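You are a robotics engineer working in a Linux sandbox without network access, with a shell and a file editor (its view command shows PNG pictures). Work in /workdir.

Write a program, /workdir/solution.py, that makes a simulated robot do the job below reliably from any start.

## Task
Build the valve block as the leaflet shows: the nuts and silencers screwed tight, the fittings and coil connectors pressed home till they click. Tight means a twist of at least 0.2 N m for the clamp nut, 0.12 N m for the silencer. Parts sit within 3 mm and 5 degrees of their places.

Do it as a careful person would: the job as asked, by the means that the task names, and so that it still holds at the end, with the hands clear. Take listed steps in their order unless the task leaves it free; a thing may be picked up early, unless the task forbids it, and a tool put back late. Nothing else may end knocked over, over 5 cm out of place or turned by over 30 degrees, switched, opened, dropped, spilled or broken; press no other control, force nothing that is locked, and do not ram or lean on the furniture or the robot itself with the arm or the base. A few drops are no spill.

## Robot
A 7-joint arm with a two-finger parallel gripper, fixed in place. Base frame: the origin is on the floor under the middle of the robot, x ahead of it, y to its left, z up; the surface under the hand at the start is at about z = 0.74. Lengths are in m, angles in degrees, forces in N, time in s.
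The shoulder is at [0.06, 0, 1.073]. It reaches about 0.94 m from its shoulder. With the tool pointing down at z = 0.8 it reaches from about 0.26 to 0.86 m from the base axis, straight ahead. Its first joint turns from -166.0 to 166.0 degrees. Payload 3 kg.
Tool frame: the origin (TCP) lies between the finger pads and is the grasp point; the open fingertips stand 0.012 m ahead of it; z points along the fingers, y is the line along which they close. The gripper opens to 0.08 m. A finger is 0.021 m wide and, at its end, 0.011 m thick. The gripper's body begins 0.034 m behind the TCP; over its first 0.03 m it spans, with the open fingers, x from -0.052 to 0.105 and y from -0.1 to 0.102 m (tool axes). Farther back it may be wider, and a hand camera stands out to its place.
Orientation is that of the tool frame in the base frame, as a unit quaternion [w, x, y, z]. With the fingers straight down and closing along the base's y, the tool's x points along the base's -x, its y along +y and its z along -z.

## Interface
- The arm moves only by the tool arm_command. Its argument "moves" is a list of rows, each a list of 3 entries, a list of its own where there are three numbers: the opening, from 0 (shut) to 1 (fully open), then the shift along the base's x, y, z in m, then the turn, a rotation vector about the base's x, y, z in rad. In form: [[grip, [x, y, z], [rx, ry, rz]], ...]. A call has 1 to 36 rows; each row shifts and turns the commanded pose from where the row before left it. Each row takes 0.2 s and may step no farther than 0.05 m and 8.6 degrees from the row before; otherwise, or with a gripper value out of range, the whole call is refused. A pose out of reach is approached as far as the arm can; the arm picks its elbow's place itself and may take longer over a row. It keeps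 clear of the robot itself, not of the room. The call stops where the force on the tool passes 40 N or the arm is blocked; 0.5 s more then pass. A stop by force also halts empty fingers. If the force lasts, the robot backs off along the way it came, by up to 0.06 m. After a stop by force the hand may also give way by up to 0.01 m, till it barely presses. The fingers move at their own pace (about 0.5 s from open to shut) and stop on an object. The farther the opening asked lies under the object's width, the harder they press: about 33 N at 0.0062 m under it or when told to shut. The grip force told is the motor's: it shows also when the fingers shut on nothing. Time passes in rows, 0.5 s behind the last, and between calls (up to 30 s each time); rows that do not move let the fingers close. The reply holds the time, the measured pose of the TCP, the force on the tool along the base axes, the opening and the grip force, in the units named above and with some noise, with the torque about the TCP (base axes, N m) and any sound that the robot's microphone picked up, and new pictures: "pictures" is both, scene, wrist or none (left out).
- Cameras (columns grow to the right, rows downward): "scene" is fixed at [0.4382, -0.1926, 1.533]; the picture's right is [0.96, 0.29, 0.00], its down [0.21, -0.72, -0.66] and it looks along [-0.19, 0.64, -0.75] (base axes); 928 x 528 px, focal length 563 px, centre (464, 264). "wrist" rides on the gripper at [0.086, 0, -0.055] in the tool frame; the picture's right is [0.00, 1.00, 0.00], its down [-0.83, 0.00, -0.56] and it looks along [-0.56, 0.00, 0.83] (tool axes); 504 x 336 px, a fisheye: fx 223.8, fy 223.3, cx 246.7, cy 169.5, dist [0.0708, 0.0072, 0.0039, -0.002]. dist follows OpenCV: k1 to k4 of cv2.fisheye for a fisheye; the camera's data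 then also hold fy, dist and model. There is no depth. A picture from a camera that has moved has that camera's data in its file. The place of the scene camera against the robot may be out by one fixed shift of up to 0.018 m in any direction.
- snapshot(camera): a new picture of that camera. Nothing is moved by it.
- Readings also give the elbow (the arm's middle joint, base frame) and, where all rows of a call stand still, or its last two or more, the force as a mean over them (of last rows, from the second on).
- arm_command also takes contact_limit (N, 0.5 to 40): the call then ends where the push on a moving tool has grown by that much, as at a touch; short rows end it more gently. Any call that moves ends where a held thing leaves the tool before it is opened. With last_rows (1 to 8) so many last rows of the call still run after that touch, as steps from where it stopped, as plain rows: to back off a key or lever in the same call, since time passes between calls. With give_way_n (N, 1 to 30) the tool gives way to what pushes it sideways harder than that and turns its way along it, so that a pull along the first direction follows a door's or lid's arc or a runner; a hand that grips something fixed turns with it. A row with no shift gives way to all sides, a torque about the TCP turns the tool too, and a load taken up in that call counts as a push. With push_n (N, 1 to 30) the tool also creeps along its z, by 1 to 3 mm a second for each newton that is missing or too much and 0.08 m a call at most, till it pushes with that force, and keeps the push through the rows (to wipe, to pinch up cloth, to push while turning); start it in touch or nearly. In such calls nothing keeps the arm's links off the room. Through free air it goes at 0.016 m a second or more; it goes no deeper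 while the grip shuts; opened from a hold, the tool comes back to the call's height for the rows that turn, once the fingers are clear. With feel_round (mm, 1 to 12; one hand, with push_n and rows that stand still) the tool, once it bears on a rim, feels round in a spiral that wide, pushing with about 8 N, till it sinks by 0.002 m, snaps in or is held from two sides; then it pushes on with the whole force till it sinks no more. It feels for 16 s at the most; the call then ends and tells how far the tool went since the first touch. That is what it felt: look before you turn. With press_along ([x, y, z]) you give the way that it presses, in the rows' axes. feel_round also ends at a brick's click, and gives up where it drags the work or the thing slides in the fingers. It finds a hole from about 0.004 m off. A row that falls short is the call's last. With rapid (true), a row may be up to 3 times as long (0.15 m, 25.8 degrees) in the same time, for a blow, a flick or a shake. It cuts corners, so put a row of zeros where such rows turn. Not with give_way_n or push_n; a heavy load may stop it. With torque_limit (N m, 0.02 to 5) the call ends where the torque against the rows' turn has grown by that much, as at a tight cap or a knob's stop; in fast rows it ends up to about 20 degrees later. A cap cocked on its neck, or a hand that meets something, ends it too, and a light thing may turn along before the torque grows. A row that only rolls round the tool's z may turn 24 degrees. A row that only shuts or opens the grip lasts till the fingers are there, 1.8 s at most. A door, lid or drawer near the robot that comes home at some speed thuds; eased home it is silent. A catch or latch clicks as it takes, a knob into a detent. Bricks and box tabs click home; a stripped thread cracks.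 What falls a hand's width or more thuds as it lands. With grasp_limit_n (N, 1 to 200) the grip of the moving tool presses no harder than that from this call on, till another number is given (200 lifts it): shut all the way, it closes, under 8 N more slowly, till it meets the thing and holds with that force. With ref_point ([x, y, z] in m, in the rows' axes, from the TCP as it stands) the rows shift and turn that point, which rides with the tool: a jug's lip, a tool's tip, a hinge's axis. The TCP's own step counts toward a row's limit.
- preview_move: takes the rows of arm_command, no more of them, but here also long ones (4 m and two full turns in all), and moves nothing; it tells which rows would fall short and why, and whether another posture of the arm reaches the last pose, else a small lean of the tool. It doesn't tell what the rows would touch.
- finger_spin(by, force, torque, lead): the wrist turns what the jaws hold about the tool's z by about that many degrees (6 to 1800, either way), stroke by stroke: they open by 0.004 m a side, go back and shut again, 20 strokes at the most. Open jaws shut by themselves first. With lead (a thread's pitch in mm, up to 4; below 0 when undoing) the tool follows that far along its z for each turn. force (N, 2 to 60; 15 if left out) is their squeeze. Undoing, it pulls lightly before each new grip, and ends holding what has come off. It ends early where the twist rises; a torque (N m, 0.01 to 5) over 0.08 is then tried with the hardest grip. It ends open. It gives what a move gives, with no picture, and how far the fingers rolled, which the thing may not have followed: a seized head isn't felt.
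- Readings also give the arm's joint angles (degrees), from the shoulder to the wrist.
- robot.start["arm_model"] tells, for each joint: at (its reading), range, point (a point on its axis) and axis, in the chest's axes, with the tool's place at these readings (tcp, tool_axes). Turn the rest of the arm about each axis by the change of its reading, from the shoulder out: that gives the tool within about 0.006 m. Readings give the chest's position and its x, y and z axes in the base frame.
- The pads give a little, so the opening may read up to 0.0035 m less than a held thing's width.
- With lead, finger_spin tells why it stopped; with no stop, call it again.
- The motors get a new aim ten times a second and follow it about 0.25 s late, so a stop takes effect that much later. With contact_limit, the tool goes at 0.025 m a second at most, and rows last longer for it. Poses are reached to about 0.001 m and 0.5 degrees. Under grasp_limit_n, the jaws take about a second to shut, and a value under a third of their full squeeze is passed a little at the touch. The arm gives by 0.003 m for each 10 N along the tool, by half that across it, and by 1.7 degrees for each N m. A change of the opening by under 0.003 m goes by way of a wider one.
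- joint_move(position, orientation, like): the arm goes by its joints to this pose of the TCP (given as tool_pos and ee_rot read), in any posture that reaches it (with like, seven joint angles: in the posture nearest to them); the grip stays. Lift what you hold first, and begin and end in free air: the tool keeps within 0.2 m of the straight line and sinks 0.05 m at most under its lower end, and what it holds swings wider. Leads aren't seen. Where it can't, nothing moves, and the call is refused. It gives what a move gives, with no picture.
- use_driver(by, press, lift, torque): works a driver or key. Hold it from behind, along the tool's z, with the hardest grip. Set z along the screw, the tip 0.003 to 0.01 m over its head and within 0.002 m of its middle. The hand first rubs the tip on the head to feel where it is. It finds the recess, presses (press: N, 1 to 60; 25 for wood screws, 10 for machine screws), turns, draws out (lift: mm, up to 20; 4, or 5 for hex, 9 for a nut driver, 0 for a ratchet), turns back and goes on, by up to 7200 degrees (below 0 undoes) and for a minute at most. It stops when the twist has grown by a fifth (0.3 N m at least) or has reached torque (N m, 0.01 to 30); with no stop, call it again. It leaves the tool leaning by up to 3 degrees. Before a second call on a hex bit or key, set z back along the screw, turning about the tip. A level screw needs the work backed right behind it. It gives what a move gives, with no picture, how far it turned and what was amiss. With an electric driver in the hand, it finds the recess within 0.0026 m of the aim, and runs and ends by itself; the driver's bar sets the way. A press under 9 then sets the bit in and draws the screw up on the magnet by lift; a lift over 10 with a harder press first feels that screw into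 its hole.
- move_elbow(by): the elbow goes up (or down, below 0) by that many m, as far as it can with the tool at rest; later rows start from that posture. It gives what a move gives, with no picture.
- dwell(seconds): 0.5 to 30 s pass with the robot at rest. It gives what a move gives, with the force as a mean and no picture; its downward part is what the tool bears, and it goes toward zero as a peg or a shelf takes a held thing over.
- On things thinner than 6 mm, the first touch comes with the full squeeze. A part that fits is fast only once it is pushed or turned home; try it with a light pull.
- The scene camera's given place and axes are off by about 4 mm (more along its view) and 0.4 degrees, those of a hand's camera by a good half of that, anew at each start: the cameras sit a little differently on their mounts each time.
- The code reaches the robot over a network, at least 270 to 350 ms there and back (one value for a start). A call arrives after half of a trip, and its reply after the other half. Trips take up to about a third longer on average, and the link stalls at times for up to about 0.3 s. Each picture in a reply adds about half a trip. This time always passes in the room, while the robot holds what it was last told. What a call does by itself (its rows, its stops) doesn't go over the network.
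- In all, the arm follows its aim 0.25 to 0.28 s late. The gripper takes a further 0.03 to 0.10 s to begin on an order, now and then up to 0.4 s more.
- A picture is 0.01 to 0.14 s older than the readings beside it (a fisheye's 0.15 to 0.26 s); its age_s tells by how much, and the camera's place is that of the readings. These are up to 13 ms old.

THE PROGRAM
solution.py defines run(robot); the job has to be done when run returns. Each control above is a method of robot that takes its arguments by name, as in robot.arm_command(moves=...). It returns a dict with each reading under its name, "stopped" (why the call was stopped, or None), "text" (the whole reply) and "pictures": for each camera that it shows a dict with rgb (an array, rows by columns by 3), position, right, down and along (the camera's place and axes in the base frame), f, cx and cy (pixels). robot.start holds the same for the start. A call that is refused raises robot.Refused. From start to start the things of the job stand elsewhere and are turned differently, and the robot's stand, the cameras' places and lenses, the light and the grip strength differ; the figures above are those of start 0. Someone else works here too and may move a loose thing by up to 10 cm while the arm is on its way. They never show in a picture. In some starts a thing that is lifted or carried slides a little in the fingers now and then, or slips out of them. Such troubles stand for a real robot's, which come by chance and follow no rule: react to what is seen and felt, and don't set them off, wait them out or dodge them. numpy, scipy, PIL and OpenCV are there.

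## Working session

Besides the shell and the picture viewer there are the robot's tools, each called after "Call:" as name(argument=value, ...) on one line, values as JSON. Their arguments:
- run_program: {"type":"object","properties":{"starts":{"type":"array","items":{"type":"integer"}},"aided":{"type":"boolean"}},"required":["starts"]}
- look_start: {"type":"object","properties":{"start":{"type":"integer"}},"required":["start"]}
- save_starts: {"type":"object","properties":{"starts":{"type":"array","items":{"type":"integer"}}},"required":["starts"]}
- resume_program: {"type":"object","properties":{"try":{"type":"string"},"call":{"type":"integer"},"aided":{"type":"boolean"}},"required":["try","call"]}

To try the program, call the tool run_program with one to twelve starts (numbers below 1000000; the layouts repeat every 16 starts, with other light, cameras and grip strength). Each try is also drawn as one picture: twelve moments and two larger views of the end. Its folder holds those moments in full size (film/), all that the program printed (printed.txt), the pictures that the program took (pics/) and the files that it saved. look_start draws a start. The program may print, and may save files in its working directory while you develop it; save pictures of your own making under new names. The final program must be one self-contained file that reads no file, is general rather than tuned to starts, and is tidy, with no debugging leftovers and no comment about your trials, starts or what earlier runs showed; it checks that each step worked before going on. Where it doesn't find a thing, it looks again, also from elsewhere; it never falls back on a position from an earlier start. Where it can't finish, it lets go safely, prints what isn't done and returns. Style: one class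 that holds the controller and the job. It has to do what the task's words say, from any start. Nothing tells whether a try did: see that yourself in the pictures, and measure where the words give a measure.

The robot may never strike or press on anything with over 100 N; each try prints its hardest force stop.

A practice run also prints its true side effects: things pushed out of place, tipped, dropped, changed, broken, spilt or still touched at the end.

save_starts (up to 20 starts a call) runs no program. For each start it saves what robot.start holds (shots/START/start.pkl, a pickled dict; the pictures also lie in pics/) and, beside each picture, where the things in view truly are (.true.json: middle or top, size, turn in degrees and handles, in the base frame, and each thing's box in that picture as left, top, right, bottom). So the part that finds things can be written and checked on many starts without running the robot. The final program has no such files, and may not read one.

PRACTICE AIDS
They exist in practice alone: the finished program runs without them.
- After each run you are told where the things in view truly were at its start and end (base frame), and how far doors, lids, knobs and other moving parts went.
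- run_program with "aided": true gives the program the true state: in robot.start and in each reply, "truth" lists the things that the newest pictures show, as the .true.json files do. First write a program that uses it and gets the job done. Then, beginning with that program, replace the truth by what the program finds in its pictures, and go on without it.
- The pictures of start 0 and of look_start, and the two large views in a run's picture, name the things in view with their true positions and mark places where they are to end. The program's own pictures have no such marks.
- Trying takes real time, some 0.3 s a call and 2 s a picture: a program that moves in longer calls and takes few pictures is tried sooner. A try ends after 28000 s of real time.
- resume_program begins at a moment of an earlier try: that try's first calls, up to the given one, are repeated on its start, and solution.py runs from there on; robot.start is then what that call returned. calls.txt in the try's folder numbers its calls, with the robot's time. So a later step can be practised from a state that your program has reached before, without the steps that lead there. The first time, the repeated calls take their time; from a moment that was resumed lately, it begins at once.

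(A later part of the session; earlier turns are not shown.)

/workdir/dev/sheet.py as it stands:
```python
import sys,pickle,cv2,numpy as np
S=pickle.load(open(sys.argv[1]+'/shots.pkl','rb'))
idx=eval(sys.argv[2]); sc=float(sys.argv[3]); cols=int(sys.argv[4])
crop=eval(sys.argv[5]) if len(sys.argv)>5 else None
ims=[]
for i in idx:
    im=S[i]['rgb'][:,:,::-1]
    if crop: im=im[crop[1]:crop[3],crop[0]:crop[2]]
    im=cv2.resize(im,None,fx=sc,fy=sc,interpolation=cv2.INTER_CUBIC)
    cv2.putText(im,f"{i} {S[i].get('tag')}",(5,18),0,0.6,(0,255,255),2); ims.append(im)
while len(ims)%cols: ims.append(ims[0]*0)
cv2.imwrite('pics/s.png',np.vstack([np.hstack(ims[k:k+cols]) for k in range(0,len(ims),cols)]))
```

```bash
cd /workdir; R=$(ls -d runs/* | tail -1); echo $R; cut -c1-330 $R/printed.txt | sed 's/| force: [^|]*| mean/| mean/; s/## arm_command//' | head -50; python3 dev/sheet.py $R "range(10)" 1.9 5 "(147,90,347,336)"
```

```text
runs/009_start17
 {} | t: 168.3 | tool_pos: [0.2054, 0.5772, 0.7625] | mean force: [-0.11, -0.42, 0.43] | torque: [-0.02, 0.02, 0.04] | width: 0.0218 | grasp_force: 29.4
 {'contact_limit': 4} | t: 176.4 | tool_pos: [0.3361, 0.3818, 0.7988] | force: [-1.6, -0.4, -0.5] | torque: [-0.04, 0.02, -0.02] | width: 0.0218 | grasp_force: 28.9 | stopped in row 5: TOUCH
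 {'push_n': 6} | t: 178.1 | tool_pos: [0.3355, 0.3819, 0.7981] | mean force: [-3.0, -1.4, 4.08] | torque: [-0.02, 0.09, 0.0] | width: 0.0218 | grasp_force: 29.0
 {'push_n': 12} | t: 179.7 | tool_pos: [0.3354, 0.3818, 0.7932] | mean force: [-4.54, -2.33, 6.13] | torque: [-0.11, 0.15, 0.04] | width: 0.0218 | grasp_force: 29.0
   above seat 0.0
[([0.342, 0.744, 0.763], 51.0, 0), ([0.335, 0.381, 0.794], -46.0, 0), ([0.151, 0.484, 0.763], 119.0, 0)]
SHORT ['chest position: [-0.0001, -0.0001, 1.073]', 'chest axes: [[1.0, 0.0, 0.0], [0.0, 1.0, 0.0], [0.0, 0.0, 1.0]]'] [-1.0e-04  1.0e-04 -5.2e-03]
 {} | t: 193.6 | tool_pos: [0.2657, 0.6492, 0.7659] | mean force: [-0.2, -0.03, 0.46] | torque: [0.03, 0.02, 0.01] | width: 0.0211 | grasp_force: 29.2
SHORT ['chest position: [-0.0001, -0.0001, 1.073]', 'chest axes: [[1.0, 0.0, 0.0], [0.0, 1.0, 0.0], [0.0, 0.0, 1.0]]'] [-0.01159163  0.03680421  0.0015    ]
 {} | t: 201.3 | tool_pos: [0.3507, 0.3931, 0.8378] | force: [0.0, 0.0, 1.5] | torque: [-0.01, 0.03, 0.0] | width: 0.0213 | grasp_force: 29.2 | stopped in row 3: the force on the tool passed its limit at 40 N (the readings are from after the stop); the commanded pose is now the measured one
 {'contact_limit': 4} | t: 203.2 | tool_pos: [0.3506, 0.3931, 0.8378] | force: [0.0, 0.6, 0.5] | torque: [0.01, 0.02, -0.02] | width: 0.0213 | grasp_force: 29.0 | stopped in row 3: TOUCH
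 {'push_n': 6} | t: 204.9 | tool_pos: [0.3499, 0.3926, 0.8378] | mean force: [0.78, 0.42, 4.41] | torque: [0.0, 0.01, -0.03] | width: 0.0213 | grasp_force: 28.7
 {'push_n': 12} | t: 206.5 | tool_pos: [0.35, 0.3926, 0.8378] | mean force: [-1.18, -0.91, 10.29] | torque: [0.0, 0.04, -0.01] | width: 0.0213 | grasp_force: 29.1
   above seat 42.6
SHORT ['chest axes: [[1.0, 0.0, 0.0], [0.0, 1.0, 0.0], [0.0, 0.0, 1.0]]', 'stops so far: 1, the hardest at 40 N'] [-1.0e-04  0.0e+00 -6.8e-03]
 {'contact_limit': 4} | t: 216.6 | tool_pos: [0.3594, 0.355, 0.807] | force: [0.1, -0.6, 1.1] | torque: [0.0, 0.02, -0.01] | width: 0.0213 | grasp_force: 29.6 | stopped in row 3: TOUCH
 {'push_n': 6} | t: 218.2 | tool_pos: [0.3594, 0.355, 0.8068] | mean force: [-0.78, -0.7, 4.14] | torque: [0.15, 0.07, 0.02] | width: 0.0213 | grasp_force: 29.4
 {'push_n': 12} | t: 219.9 | tool_pos: [0.3594, 0.355, 0.8066] | mean force: [-1.95, -2.11, 10.04] | torque: [0.31, 0.12, 0.13] | width: 0.0213 | grasp_force: 28.5
   above seat 11.4
[([0.36, 0.356, 0.784], -45.0, 0)]
SHORT ['chest axes: [[1.0, 0.0, 0.0], [0.0, 1.0, 0.0], [0.0, 0.0, 1.0]]', 'stops so far: 1, the hardest at 40 N'] [ 0.002   0.0005 -0.0046]
 {} | t: 236.5 | tool_pos: [0.1501, 0.4836, 0.7623] | mean force: [-0.07, 0.07, 0.08] | torque: [-0.02, 0.02, 0.02] | width: 0.0559 | grasp_force: 29.2
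 {'contact_limit': 4} | t: 247.0 | tool_pos: [0.3834, 0.3298, 0.7995] | force: [0.7, -0.3, 0.0] | torque: [0.01, -0.03, -0.02] | width: 0.0559 | grasp_force: 28.5 | stopped in row 4: TOUCH
 {'push_n': 6} | t: 248.7 | tool_pos: [0.384, 0.33, 0.7984] | mean force: [2.53, 0.24, 3.15] | torque: [0.06, -0.1, 0.0] | width: 0.0559 | grasp_force: 29.0
 {'push_n': 12} | t: 250.3 | tool_pos: [0.3848, 0.33, 0.7931] | mean force: [4.6, 1.22, 3.61] | torque: [0.08, -0.19, -0.04] | width: 0.0559 | grasp_force: 29.2
   above seat -0.1
[([0.342, 0.744, 0.763], 51.0, 0), ([0.334, 0.381, 0.794], -45.0, 0), ([0.384, 0.33, 0.794], -45.0, 0)]
SHORT ['chest axes: [[1.0, 0.0001, 0.0], [-0.0001, 1.0, 0.0], [0.0, 0.0, 1.0]]', 'stops so far: 1, the hardest at 40 N'] [-0.0352 -0.0354 -0.0033]
```

View /workdir/pics/s.png

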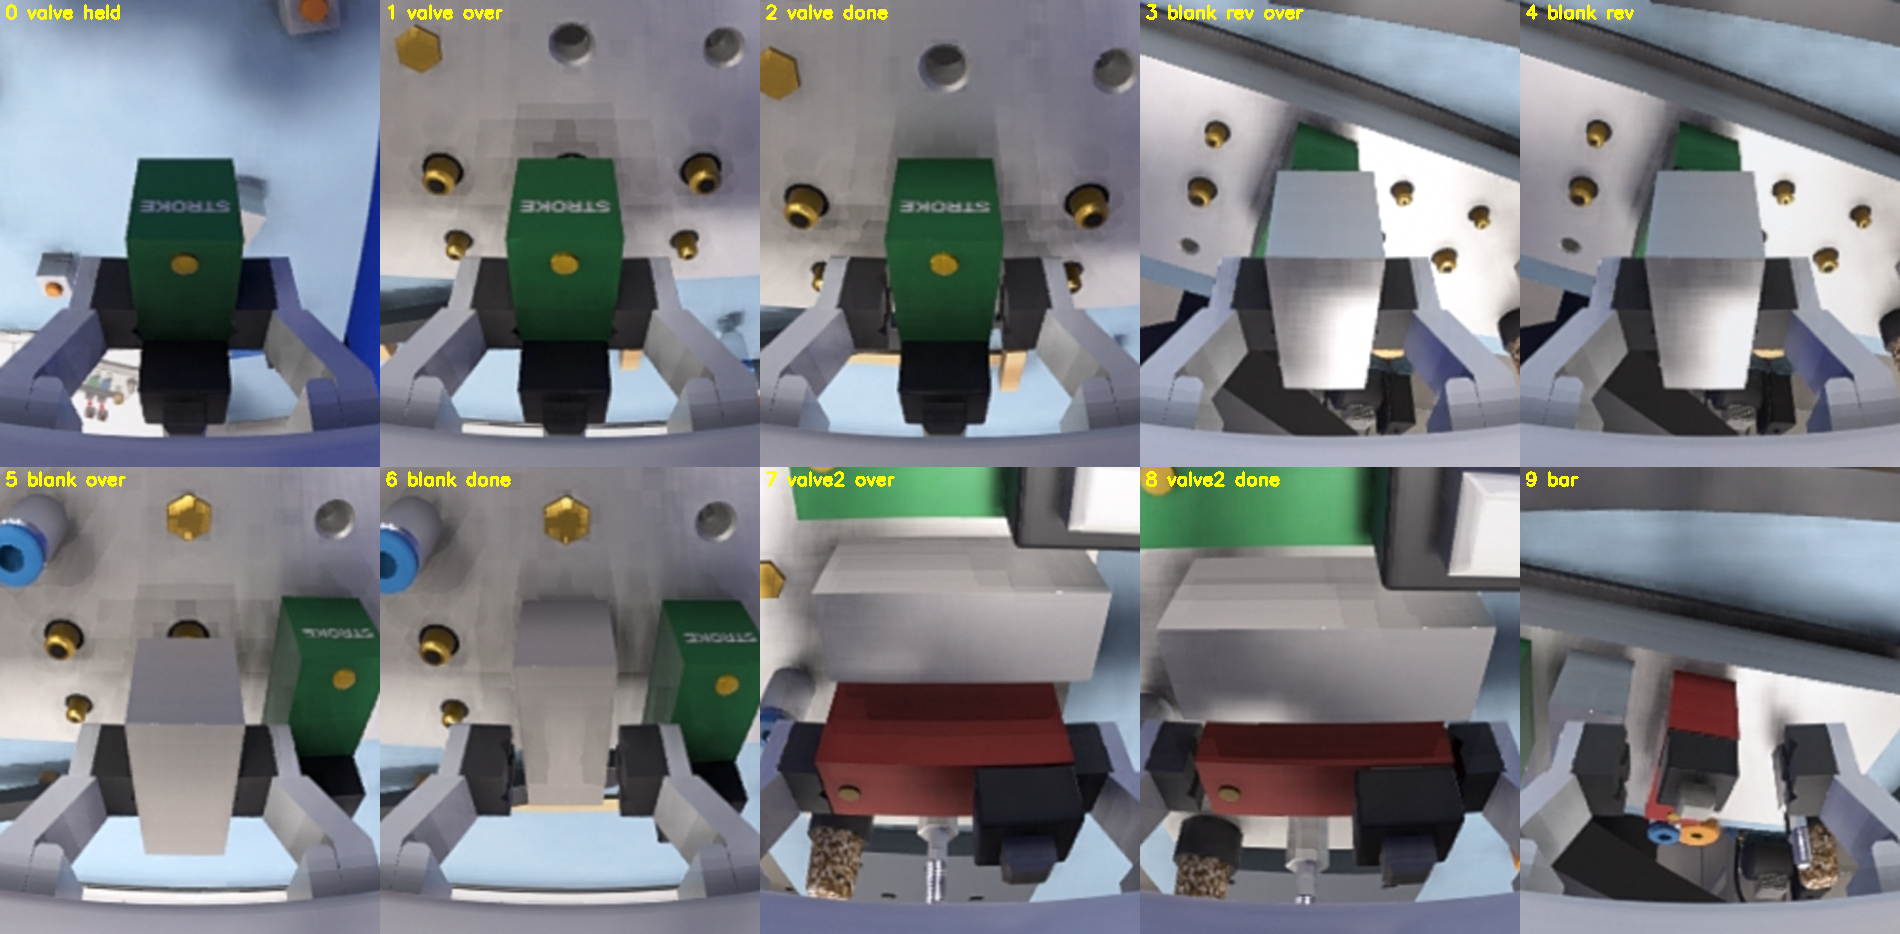

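```bash
cd /workdir; ls; ls dev runs pics; cat dev/base.py; cat dev/cam.py; cat dev/fit0.py
```

```text
dev
m.py
pics
runs
shots
solution.py
start0
dev:
base.py
cam.py
e1.py
fit0.py
layouts.pkl
layouts.py
sheet.py
x0.pkl
x1.pkl

pics:
s.png
s1.png
scenes0.png
scenes1.png
scenes2.png
scenes3.png
wrists.png
z.png
z2.png

runs:
003_start11
004_start0
005_start0
006_start1
008_start17
009_start17
import numpy as np, pickle, time, os
from scipy.spatial.transform import Rotation as Rot
def qR(q): return Rot.from_quat([q[1],q[2],q[3],q[0]]).as_matrix()
def Rq(R):
    q=Rot.from_matrix(R).as_quat(); return [q[3],q[0],q[1],q[2]]
def Rz(a): return Rot.from_euler('z',a,degrees=True).as_matrix()
def Ry(a): return Rot.from_euler('y',a,degrees=True).as_matrix()
def Rx(a): return Rot.from_euler('x',a,degrees=True).as_matrix()
DOWN=np.diag([-1.,1,-1])
def down(yaw,tilt=0): return Rz(yaw)@DOWN@Ry(tilt)
class B:
    def __init__(s,robot):
        s.r=robot; s.last=robot.start; s.g=min(1,s.last['width']/0.08); s.n=0; s.truth=robot.start.get('truth'); s.shots=[]; s.cp=s.p; s.cR=s.R
    @property
    def p(s): return np.array(s.last['tool_pos'])
    @property
    def R(s): return qR(s.last['ee_rot'])
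    def call(s,name,say=False,**k):
        t=time.time(); r=getattr(s.r,name)(**k)
        if 'tool_pos' in r: s.last=r
        if 'tool_pos' in r and (r['stopped'] or name!='arm_command' or 'push_n' in k or 'give_way_n' in k): s.cp=s.p; s.cR=s.R
        if r.get('truth'): s.truth=r['truth']
        if say or r.get('stopped'): print('##',name,{a:b for a,b in k.items() if a not in('moves','position','orientation')},'|',' | '.join(l.replace('the force on the tool changed by as much as was asked; the commanded pose now lies on the row\'s line, as far along as the tool got','TOUCH') for l in r['text'].split('\n') if not l.startswith(('chest','elbow','pictures','joints allow','stops so','joint angles','ee_rot'))))
        return r
    def go(s,p,R=None,g=None,step=0.045,say=False,hold=1,**k):
        if R is None: R=s.cR
        if g is not None: s.g=g
        d=np.array(p)-s.cp; w=Rot.from_matrix(R@s.cR.T).as_rotvec(); s.cp=np.array(p,float); s.cR=R
        n=int(max(1,np.ceil(np.linalg.norm(d)/step),np.ceil(np.linalg.norm(w)/0.14)))
        rows=[[s.g,list(d/n),list(w/n)]]*n+[[s.g,[0,0,0],[0,0,0]]]*hold
        while rows:
            r=s.call('arm_command',say=say,moves=rows[:36],**k); rows=rows[36:]
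            if r['stopped']: break
        if not r['stopped'] and 'push_n' not in k and np.linalg.norm(s.p-s.cp)>0.004: print('SHORT',r['text'].split('\n')[-2:],s.p-s.cp); s.cp=s.p; s.cR=s.R
        return r
    def grip(s,g,n=3,**k):
        s.g=g; return s.call('arm_command',moves=[[g,[0,0,0],[0,0,0]]]*n,**k)
    def snap(s,tag,cam='wrist'):
        r=s.call('snapshot',camera=cam); pic=dict(r['pictures'][cam]); pic.update(tag=tag,cam=cam,p=s.p,R=s.R,width=s.last['width'],truth=r.get('truth'))
        s.shots.append(pic); return pic
    def save(s): pickle.dump(s.shots,open('shots.pkl','wb'))
    def things(s,name): return [t for t in s.truth if t['name']==name]
    def still(s,n,**k): return s.call('arm_command',say=True,moves=[[s.g,[0,0,0],[0,0,0]]]*n,**k)
    def up(s,z): return s.go([s.cp[0],s.cp[1],z])
    def pick(s,c,h,yaw,w,z=0.87):
        s.up(max(z,s.cp[2])); s.go([c[0],c[1],z],down(yaw),g=w/0.08); s.go([c[0],c[1],0.74+h+0.03]); s.go([c[0],c[1],0.74+h],contact_limit=5); s.grip(0,1,say=True); s.up(z)
import numpy as np, cv2, pickle
from scipy.spatial.transform import Rotation as Rot
class Cam:
    def __init__(s,pic,dp=None,dw=None):
        s.img=pic['rgb']; s.pos=np.array(pic['position'],float)
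        A=np.array([pic['right'],pic['down'],pic['along']],float); u,_,vt=np.linalg.svd(A); s.A=u@vt
        if dp is not None:
            s.pos=s.pos+s.A.T@dp; s.A=Rot.from_rotvec(dw).as_matrix()@s.A
        s.f=np.array([pic['f'],pic.get('fy',pic['f'])]); s.c=np.array([pic['cx'],pic['cy']]); s.k=pic.get('dist')
    def proj(s,P):
        q=(np.asarray(P,float)-s.pos)@s.A.T
        if s.k is None: return q[...,:2]/q[...,2:]*s.f+s.c
        r=np.hypot(q[...,0],q[...,1])+1e-12; th=np.arctan2(r,q[...,2]); t2=th*th; k=s.k
        d=th*(1+t2*(k[0]+t2*(k[1]+t2*(k[2]+t2*k[3]))))
        return q[...,:2]*(d/r)[...,None]*s.f+s.c
    def ray(s,uv):
        m=(np.asarray(uv,float)-s.c)/s.f
        if s.k is None: q=np.concatenate([m,np.ones(m.shape[:-1]+(1,))],-1)
        else:
            d=np.hypot(m[...,0],m[...,1])+1e-12; th=d.copy(); k=s.k
            for _ in range(8):
                t2=th*th; th=d/(1+t2*(k[0]+t2*(k[1]+t2*(k[2]+t2*k[3]))))
            q=np.concatenate([m*(np.sin(th)/d)[...,None],np.cos(th)[...,None]],-1)
        q=q@s.A; return q/np.linalg.norm(q,axis=-1,keepdims=True)
    def onz(s,uv,z):
        d=s.ray(uv); return s.pos+d*((z-s.pos[2])/d[...,2])[...,None]
    def warp(s,O,ex,ey,xr,yr,res):
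        xs=np.arange(xr[0],xr[1],res); ys=np.arange(yr[1],yr[0],-res)
        P=O+xs[None,:,None]*ex+ys[:,None,None]*ey; uv=s.proj(P).astype(np.float32)
        return cv2.remap(s.img,uv[...,0],uv[...,1],cv2.INTER_CUBIC)
def tri(cams,uvs):
    A=0;b=0
    for c,uv in zip(cams,uvs):
        d=c.ray(uv); M=np.eye(3)-np.outer(d,d); A=A+M; b=b+M@c.pos
    return np.linalg.solve(A,b)
def Rz(a): return Rot.from_euler('z',a,degrees=True).as_matrix()
import sys; sys.path.insert(0,'/workdir/dev')
from cam import *
from scipy.optimize import least_squares
from scipy.ndimage import map_coordinates, gaussian_filter
def ngon(n,r,c=(0,0),ph=0):
    a=np.radians(ph)+2*np.pi*np.arange(n)/n; return np.c_[np.cos(a),np.sin(a)]*r+c
def rect(w,l,c=(0,0)): return np.array([[w,l],[-w,l],[-w,-l],[w,-l]])/2+c
def prism(out,z0,z1,top=1.,smooth=False,flat=False,m=4):
    c=out.mean(0); lo=np.c_[out,np.full(len(out),z0)]; hi=np.c_[(out-c)*top+c,np.full(len(out),z1)]
    n=len(out); up=np.array([0,0,1.]); E=[]
    if flat:
        for i in range(n): E.append((hi[i],hi[(i+1)%n],up,up,0,1 if smooth else m))
        return dict(E=E,planes=None)
    N=np.cross(np.roll(lo,-1,0)-lo,hi-lo); N/=np.linalg.norm(N,axis=1,keepdims=True)
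    for i in range(n):
        j=(i+1)%n; k=1 if smooth else m
        E+=[(hi[i],hi[j],N[i],up,0,k),(lo[i],lo[j],N[i],-up,0,k),(lo[i],hi[i],N[i],N[i-1],smooth,4)]
    return dict(E=E,planes=np.r_[np.c_[N,(N*lo).sum(1)],[[0,0,1,z1],[0,0,-1,-z0]]])
def build(prs):
    P=[];T=[];N1=[];N2=[];S=[]
    for pr in prs:
        for a,b,n1,n2,sm,k in pr['E']:
            for t in (np.arange(k)+.5)/k:
                P.append(a+(b-a)*t);T.append((b-a)/np.linalg.norm(b-a));N1.append(n1);N2.append(n2);S.append(sm)
    return dict(P=np.array(P),T=np.array(T),N1=np.array(N1),N2=np.array(N2),S=np.array(S,bool),planes=[p['planes'] for p in prs if p['planes'] is not None])
def visible(m,eye):
    d=eye-m['P']; f1=(d*m['N1']).sum(1)>0; f2=(d*m['N2']).sum(1)>0
    v=np.where(m['S'],f1!=f2,f1|f2)
    for pl in m['planes']:
        num=pl[:,3]-0.05-m['P']@pl[:,:3].T; den=d@pl[:,:3].T; t=num/np.where(abs(den)<1e-9,1e-9,den)
        t0=np.where(den<0,t,0).max(1); t1=np.where(den>0,t,1).min(1); v&=~(t0<t1)
    return v
def find(cam,P,T,rng):
    uv=cam.proj(P); t=cam.proj(P+T*1e-4)-uv; t/=np.linalg.norm(t,axis=1,keepdims=True); n=np.c_[-t[:,1],t[:,0]]
    s=np.arange(-rng-1,rng+1.01,0.25); q=(uv[:,None]+s[None,:,None]*n[:,None]).astype(np.float32)
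    if not hasattr(cam,'L'): cam.L=cv2.GaussianBlur(cam.img.astype(np.float32),(0,0),0.6)
    pr=cv2.remap(cam.L,q[...,0],q[...,1],cv2.INTER_CUBIC)
    g=np.linalg.norm(pr[:,4:]-pr[:,:-4],axis=2); s=s[2:-2]; w=g*np.exp(-.5*(s/rng)**2)
    pk=np.zeros_like(g,bool); pk[:,1:-1]=(g[:,1:-1]>=g[:,:-2])&(g[:,1:-1]>g[:,2:]); w=w*pk
    k=w.argmax(1).clip(1,len(s)-2); i=np.arange(len(P)); a,b,c=g[i,k-1],g[i,k],g[i,k+1]
    off=s[k]+0.25*np.clip(0.5*(a-c)/np.minimum(a-2*b+c,-1e-6),-1,1)
    ok=(w.max(1)>4)&(uv[:,0]>8)&(uv[:,0]<cam.img.shape[1]-8)&(uv[:,1]>6)&(uv[:,1]<cam.img.shape[0]-6)
    if cam.k is not None: ok&=np.linalg.norm(uv-cam.c,axis=1)<235
    return uv+off[:,None]*n,n,np.minimum(b/20,1)*ok
def fit(S,mk,x0,free,rngs=(5,3,2,2,1.5,1.5),mask=None,prior=None):
    """mk(x)-> list per view of (prisms,R,t); x has cam offsets c0..c5"""
    x=dict(x0)
    def setup(x):
        cams=[Cam(s,np.array([x['c0'],x['c1'],x['c2']])*1e-3,np.radians([x['c3'],x['c4'],x['c5']])) if s.get('dist') is not None else Cam(s) for s in S]
        prs,poses=mk(x); return cams,build(prs),poses
    for rng in rngs:
        cams,m,poses=setup(x); obs=[]
        for k,(c,(R,t)) in enumerate(zip(cams,poses)):
            v=visible(m,R.T@(c.pos-t)*1000)
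            if mask: v&=mask(m['P'],k)
            q,n,w=find(c,m['P'][v]@R.T/1000+t,m['T'][v]@R.T,rng); obs.append((v,q,n,w))
        def res(z):
            y=dict(x); y.update(zip(free,z)); cams,m,poses=setup(y)
            r=[((c.proj(m['P'][v]@R.T/1000+t)-q)*n).sum(1)*w for c,(R,t),(v,q,n,w) in zip(cams,poses,obs)]
            return np.concatenate(r+[[(y[k]-x0[k])*0.05 for k in free]])
        z=np.array([x[k] for k in free],float); r0=res(z); J=np.array([(res(z+e*0.02)-r0)/0.02 for e in np.eye(len(z))]).T
        d=np.zeros(len(z))
        for _ in range(10):
            r=r0+J@d; W=1/(1+(r/(0.25*rng))**2); H=J.T@(J*W[:,None]); d=-np.linalg.solve(H,J.T@(W*r0))
        x.update(zip(free,z+d))
    sd=np.sqrt(np.diag(np.linalg.inv(H)))*0.4
    print(' '.join(f'{k}={x[k]:.2f}({e:.2f})' for k,e in zip(free,sd)),'mad',np.median(abs(r[r!=0])).round(3))
    return x,setup(x)
def draw(cams,m,poses,sc=3,pad=8,size=None):
    out=[]
    for c,(R,t) in zip(cams,poses):
        v=visible(m,R.T@(c.pos-t)*1000); uv=c.proj(m['P'][v]@R.T/1000+t)
        if size:
            ce=(uv.min(0)+uv.max(0))/2; h=(uv.max(0)-uv.min(0)).max()/2+pad; sc=size/(2*h); lo=ce-h; sz=(size,size)
        else: lo=np.zeros(2); sz=(int(c.img.shape[1]*sc),int(c.img.shape[0]*sc))
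        im=cv2.warpAffine(c.img[:,:,::-1].copy(),np.array([[sc,0,-lo[0]*sc],[0,sc,-lo[1]*sc]]),sz,flags=cv2.INTER_CUBIC)
        for q in (uv-lo)*sc: cv2.circle(im,(int(q[0]*16),int(q[1]*16)),16,(0,255,0),-1,shift=4)
        out.append(im)
    return out
def sheet(ims,cols,name='pics/s.png'):
    ims=list(ims)
    while len(ims)%cols: ims.append(ims[0]*0)
    cv2.imwrite(name,np.vstack([np.hstack(ims[k:k+cols]) for k in range(0,len(ims),cols)]))
```

```bash
cd /workdir; cat dev/e1.py; cat dev/layouts.py; cat dev/sheet.py; cat runs/009_start17/calls.txt | tail -60
```

```text
def run(robot):
    b=B(robot); H=0.7712
    M=np.array([0.33555,0.35691,0]); A=Rz(-45); W=lambda x,y,z: M+A@np.array([x,y,z])
    def put(p,yaw,h,tag,depth,pushes=(6,12),z=0.88):
        b.go([p[0],p[1],z],down(yaw)); b.up(h+depth+0.004); b.snap(tag+' over')
        b.go([p[0],p[1],h-0.004],contact_limit=4,step=0.003,say=True)
        for F in pushes: b.still(4,push_n=F)
        print('   above seat %.1f'%((b.p[2]-h)*1000))
    def leave(w,tag,name):
        b.go(b.p+[0,0,0.0005]); b.grip(w/0.08); b.snap(tag+' done'); print([(t['centre'],t['yaw'],t['tilt']) for t in b.things(name)]); b.up(0.88)
    b.up(0.88)
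    b.pick([0.204,0.577],0.022,37,0.045); b.snap('valve held')
    put(W(-0.018,0.016,0),45,H+0.022,'valve',0.008); leave(0.028,'valve','solenoid valve')
    b.pick([0.266,0.65],0.024,16,0.045,z=0.88)
    put(W(0.018,0.016,0),225,H+0.024,'blank rev',0.008); b.snap('blank rev'); b.up(0.88)
    put(W(0.018,0.016,0),45,H+0.024,'blank',0.008); leave(0.027,'blank','blanking block')
    b.pick([0.151,0.484],0.022,119,0.075,z=0.88)
    put(W(0.054,0.016,0),-45,H+0.022,'valve2',0.008); leave(0.062,'valve2','solenoid valve')
    b.go([0.447,0.395,0.88],down(148),g=0.5); b.up(0.82); b.snap('bar')
    b.save()
import json,glob,numpy as np,cv2,pickle
def Rz(a):
    a=np.radians(a); return np.array([[np.cos(a),-np.sin(a)],[np.sin(a),np.cos(a)]])
L={}
for i in range(16):
    T=[]
    for f in glob.glob(f'shots/{i}/pics/*.true.json')+glob.glob(f'shots/{i+16}/pics/*.true.json'):
        for t in json.load(open(f))['things']:
            if not any(u['name']==t['name'] and np.linalg.norm(np.subtract(u['centre'],t['centre']))<0.01 for u in T): T.append(t)
    m=[t for t in T if 'manifold' in t['name']]
    if m: M=np.array(m[0]['centre'][:2]); yaw=m[0]['yaw']
    else:
        h=[t for t in T if 'holder' in t['name']][0]; yaw=h['yaw']; M=np.array(h['centre'][:2])-Rz(yaw)@[0.245,0.025]
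    L[i]=dict(M=M,yaw=yaw,T=T)
pickle.dump(L,open('dev/layouts.pkl','wb'))
col={'solenoid valve':(0,0,255),'blanking block':(150,150,150),'clamp bar':(0,0,0),'clamp nut':(0,140,255),'silencer':(30,80,130),'push-in fitting':(255,100,0),'coil connector':(200,0,200),'valve manifold':(90,90,90),'parts holder':(60,60,60),'wooden rest':(0,200,200)}
ims=[]
for i,l in L.items():
    im=np.full((340,500,3),255,np.uint8); f=lambda p:(np.array(p)*[640,-640]+[250,230]).astype(np.int32)
    cv2.polylines(im,[f([[-.355,-.117],[.355,-.117],[.355,.4],[-.355,.4]])],True,(200,200,0))
    A=Rz(l['yaw']); sh=A.T@(np.array([0.06,0])-l['M']); cv2.circle(im,tuple(f(sh)),int(.8*640),(0,200,0)); cv2.circle(im,tuple(f(sh)),int(.25*640),(0,200,0))
    cv2.polylines(im,[f([[-.148,-.057],[.148,-.057],[.148,.057],[-.148,.057]])],True,(0,0,0))
    for t in l['T']:
        c=A.T@(np.array(t['centre'][:2])-l['M']); s=np.array(t['size'][:2])/2
        q=np.array([[1,1],[-1,1],[-1,-1],[1,-1]])*s@Rz(t['yaw']-l['yaw']).T+c
        cv2.polylines(im,[f(q)],True,col[t['name']],3 if t['tilt']>20 else 1)
    cv2.putText(im,f"{i} sh {sh.round(2)}",(10,330),0,.5,(0,0,0)); ims.append(im)
cv2.imwrite('pics/s.png',np.vstack([np.hstack(ims[k:k+4]) for k in range(0,16,4)]))
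import sys,pickle,cv2,numpy as np
S=pickle.load(open(sys.argv[1]+'/shots.pkl','rb'))
idx=eval(sys.argv[2]); sc=float(sys.argv[3]); cols=int(sys.argv[4])
crop=eval(sys.argv[5]) if len(sys.argv)>5 else None
ims=[]
for i in idx:
    im=S[i]['rgb'][:,:,::-1]
    if crop: im=im[crop[1]:crop[3],crop[0]:crop[2]]
    im=cv2.resize(im,None,fx=sc,fy=sc,interpolation=cv2.INTER_CUBIC)
    cv2.putText(im,f"{i} {S[i].get('tag')}",(5,18),0,0.6,(0,255,255),2); ims.append(im)
while len(ims)%cols: ims.append(ims[0]*0)
cv2.imwrite('pics/s.png',np.vstack([np.hstack(ims[k:k+cols]) for k in range(0,len(ims),cols)]))
51 160.8 s arm_command
52 163.4 s arm_command
53 164.8 s arm_command
54 167.1 s arm_command
55 168.3 s arm_command
56 170.0 s arm_command
57 170.3 s snapshot
58 172.7 s arm_command
59 174.2 s arm_command
60 174.5 s snapshot
61 176.4 s arm_command
62 178.1 s arm_command
63 179.7 s arm_command
64 180.9 s arm_command
65 183.0 s arm_command
66 183.3 s snapshot
67 184.9 s arm_command
68 186.2 s arm_command
69 188.6 s arm_command
70 190.1 s arm_command
71 192.3 s arm_command
72 193.6 s arm_command
73 195.2 s arm_command
74 199.9 s arm_command
75 201.3 s arm_command
76 201.6 s snapshot
77 203.2 s arm_command
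78 204.9 s arm_command
79 206.5 s arm_command
80 206.8 s snapshot
81 208.2 s arm_command
82 213.3 s arm_command
83 214.7 s arm_command
84 215.1 s snapshot
85 216.6 s arm_command
86 218.2 s arm_command
87 219.9 s arm_command
88 221.1 s arm_command
89 223.2 s arm_command
90 223.6 s snapshot
91 225.2 s arm_command
92 226.4 s arm_command
93 231.1 s arm_command
94 232.5 s arm_command
95 234.8 s arm_command
96 236.5 s arm_command
97 238.2 s arm_command
98 243.4 s arm_command
99 244.9 s arm_command
100 245.2 s snapshot
101 247.0 s arm_command
102 248.7 s arm_command
103 250.3 s arm_command
104 251.6 s arm_command
105 253.6 s arm_command
106 253.9 s snapshot
107 255.6 s arm_command
108 258.6 s arm_command
109 260.0 s arm_command
110 260.4 s snapshot
```

View /workdir/start0/pics/000_scene.png

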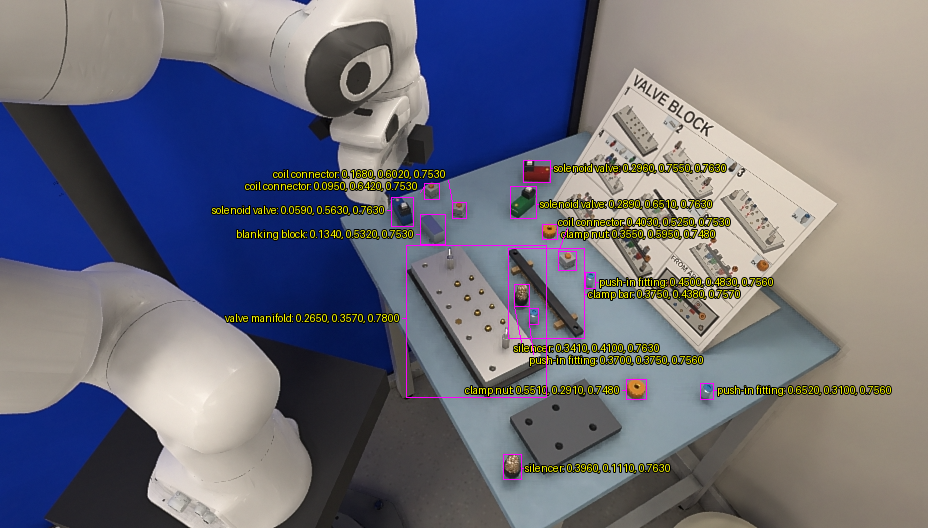

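```bash
cd /workdir; python3 dev/layouts.py; cat runs/009_start17/printed.txt | cut -c1-420 | tail -50
```

```text
## arm_command {} | t: 168.3 | tool_pos: [0.2054, 0.5772, 0.7625] | force: [0.2, 0.4, 0.2] | mean force: [-0.11, -0.42, 0.43] | torque: [-0.02, 0.02, 0.04] | width: 0.0218 | grasp_force: 29.4
## arm_command {'contact_limit': 4} | t: 176.4 | tool_pos: [0.3361, 0.3818, 0.7988] | force: [-1.6, -0.4, -0.5] | torque: [-0.04, 0.02, -0.02] | width: 0.0218 | grasp_force: 28.9 | stopped in row 5: TOUCH
## arm_command {'push_n': 6} | t: 178.1 | tool_pos: [0.3355, 0.3819, 0.7981] | force: [-4.2, -2.1, 5.5] | mean force: [-3.0, -1.4, 4.08] | torque: [-0.02, 0.09, 0.0] | width: 0.0218 | grasp_force: 29.0
## arm_command {'push_n': 12} | t: 179.7 | tool_pos: [0.3354, 0.3818, 0.7932] | force: [-5.9, -3.4, 11.3] | mean force: [-4.54, -2.33, 6.13] | torque: [-0.11, 0.15, 0.04] | width: 0.0218 | grasp_force: 29.0
   above seat 0.0
[([0.342, 0.744, 0.763], 51.0, 0), ([0.335, 0.381, 0.794], -46.0, 0), ([0.151, 0.484, 0.763], 119.0, 0)]
SHORT ['chest position: [-0.0001, -0.0001, 1.073]', 'chest axes: [[1.0, 0.0, 0.0], [0.0, 1.0, 0.0], [0.0, 0.0, 1.0]]'] [-1.0e-04  1.0e-04 -5.2e-03]
## arm_command {} | t: 193.6 | tool_pos: [0.2657, 0.6492, 0.7659] | force: [0.1, 0.2, 0.3] | mean force: [-0.2, -0.03, 0.46] | torque: [0.03, 0.02, 0.01] | width: 0.0211 | grasp_force: 29.2
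SHORT ['chest position: [-0.0001, -0.0001, 1.073]', 'chest axes: [[1.0, 0.0, 0.0], [0.0, 1.0, 0.0], [0.0, 0.0, 1.0]]'] [-0.01159163  0.03680421  0.0015    ]
## arm_command {} | t: 201.3 | tool_pos: [0.3507, 0.3931, 0.8378] | force: [0.0, 0.0, 1.5] | torque: [-0.01, 0.03, 0.0] | width: 0.0213 | grasp_force: 29.2 | stopped in row 3: the force on the tool passed its limit at 40 N (the readings are from after the stop); the commanded pose is now the measured one
## arm_command {'contact_limit': 4} | t: 203.2 | tool_pos: [0.3506, 0.3931, 0.8378] | force: [0.0, 0.6, 0.5] | torque: [0.01, 0.02, -0.02] | width: 0.0213 | grasp_force: 29.0 | stopped in row 3: TOUCH
## arm_command {'push_n': 6} | t: 204.9 | tool_pos: [0.3499, 0.3926, 0.8378] | force: [-0.1, 0.2, 4.4] | mean force: [0.78, 0.42, 4.41] | torque: [0.0, 0.01, -0.03] | width: 0.0213 | grasp_force: 28.7
## arm_command {'push_n': 12} | t: 206.5 | tool_pos: [0.35, 0.3926, 0.8378] | force: [-0.8, -0.8, 9.8] | mean force: [-1.18, -0.91, 10.29] | torque: [0.0, 0.04, -0.01] | width: 0.0213 | grasp_force: 29.1
   above seat 42.6
SHORT ['chest axes: [[1.0, 0.0, 0.0], [0.0, 1.0, 0.0], [0.0, 0.0, 1.0]]', 'stops so far: 1, the hardest at 40 N'] [-1.0e-04  0.0e+00 -6.8e-03]
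## arm_command {'contact_limit': 4} | t: 216.6 | tool_pos: [0.3594, 0.355, 0.807] | force: [0.1, -0.6, 1.1] | torque: [0.0, 0.02, -0.01] | width: 0.0213 | grasp_force: 29.6 | stopped in row 3: TOUCH
## arm_command {'push_n': 6} | t: 218.2 | tool_pos: [0.3594, 0.355, 0.8068] | force: [-0.6, -1.2, 5.6] | mean force: [-0.78, -0.7, 4.14] | torque: [0.15, 0.07, 0.02] | width: 0.0213 | grasp_force: 29.4
## arm_command {'push_n': 12} | t: 219.9 | tool_pos: [0.3594, 0.355, 0.8066] | force: [-1.5, -2.3, 10.0] | mean force: [-1.95, -2.11, 10.04] | torque: [0.31, 0.12, 0.13] | width: 0.0213 | grasp_force: 28.5
   above seat 11.4
[([0.36, 0.356, 0.784], -45.0, 0)]
SHORT ['chest axes: [[1.0, 0.0, 0.0], [0.0, 1.0, 0.0], [0.0, 0.0, 1.0]]', 'stops so far: 1, the hardest at 40 N'] [ 0.002   0.0005 -0.0046]
## arm_command {} | t: 236.5 | tool_pos: [0.1501, 0.4836, 0.7623] | force: [0.6, -0.1, 0.0] | mean force: [-0.07, 0.07, 0.08] | torque: [-0.02, 0.02, 0.02] | width: 0.0559 | grasp_force: 29.2
## arm_command {'contact_limit': 4} | t: 247.0 | tool_pos: [0.3834, 0.3298, 0.7995] | force: [0.7, -0.3, 0.0] | torque: [0.01, -0.03, -0.02] | width: 0.0559 | grasp_force: 28.5 | stopped in row 4: TOUCH
## arm_command {'push_n': 6} | t: 248.7 | tool_pos: [0.384, 0.33, 0.7984] | force: [2.4, 0.2, 5.0] | mean force: [2.53, 0.24, 3.15] | torque: [0.06, -0.1, 0.0] | width: 0.0559 | grasp_force: 29.0
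## arm_command {'push_n': 12} | t: 250.3 | tool_pos: [0.3848, 0.33, 0.7931] | force: [3.4, 0.7, 6.7] | mean force: [4.6, 1.22, 3.61] | torque: [0.08, -0.19, -0.04] | width: 0.0559 | grasp_force: 29.2
   above seat -0.1
[([0.342, 0.744, 0.763], 51.0, 0), ([0.334, 0.381, 0.794], -45.0, 0), ([0.384, 0.33, 0.794], -45.0, 0)]
SHORT ['chest axes: [[1.0, 0.0001, 0.0], [-0.0001, 1.0, 0.0], [0.0, 0.0, 1.0]]', 'stops so far: 1, the hardest at 40 N'] [-0.0352 -0.0354 -0.0033]
```

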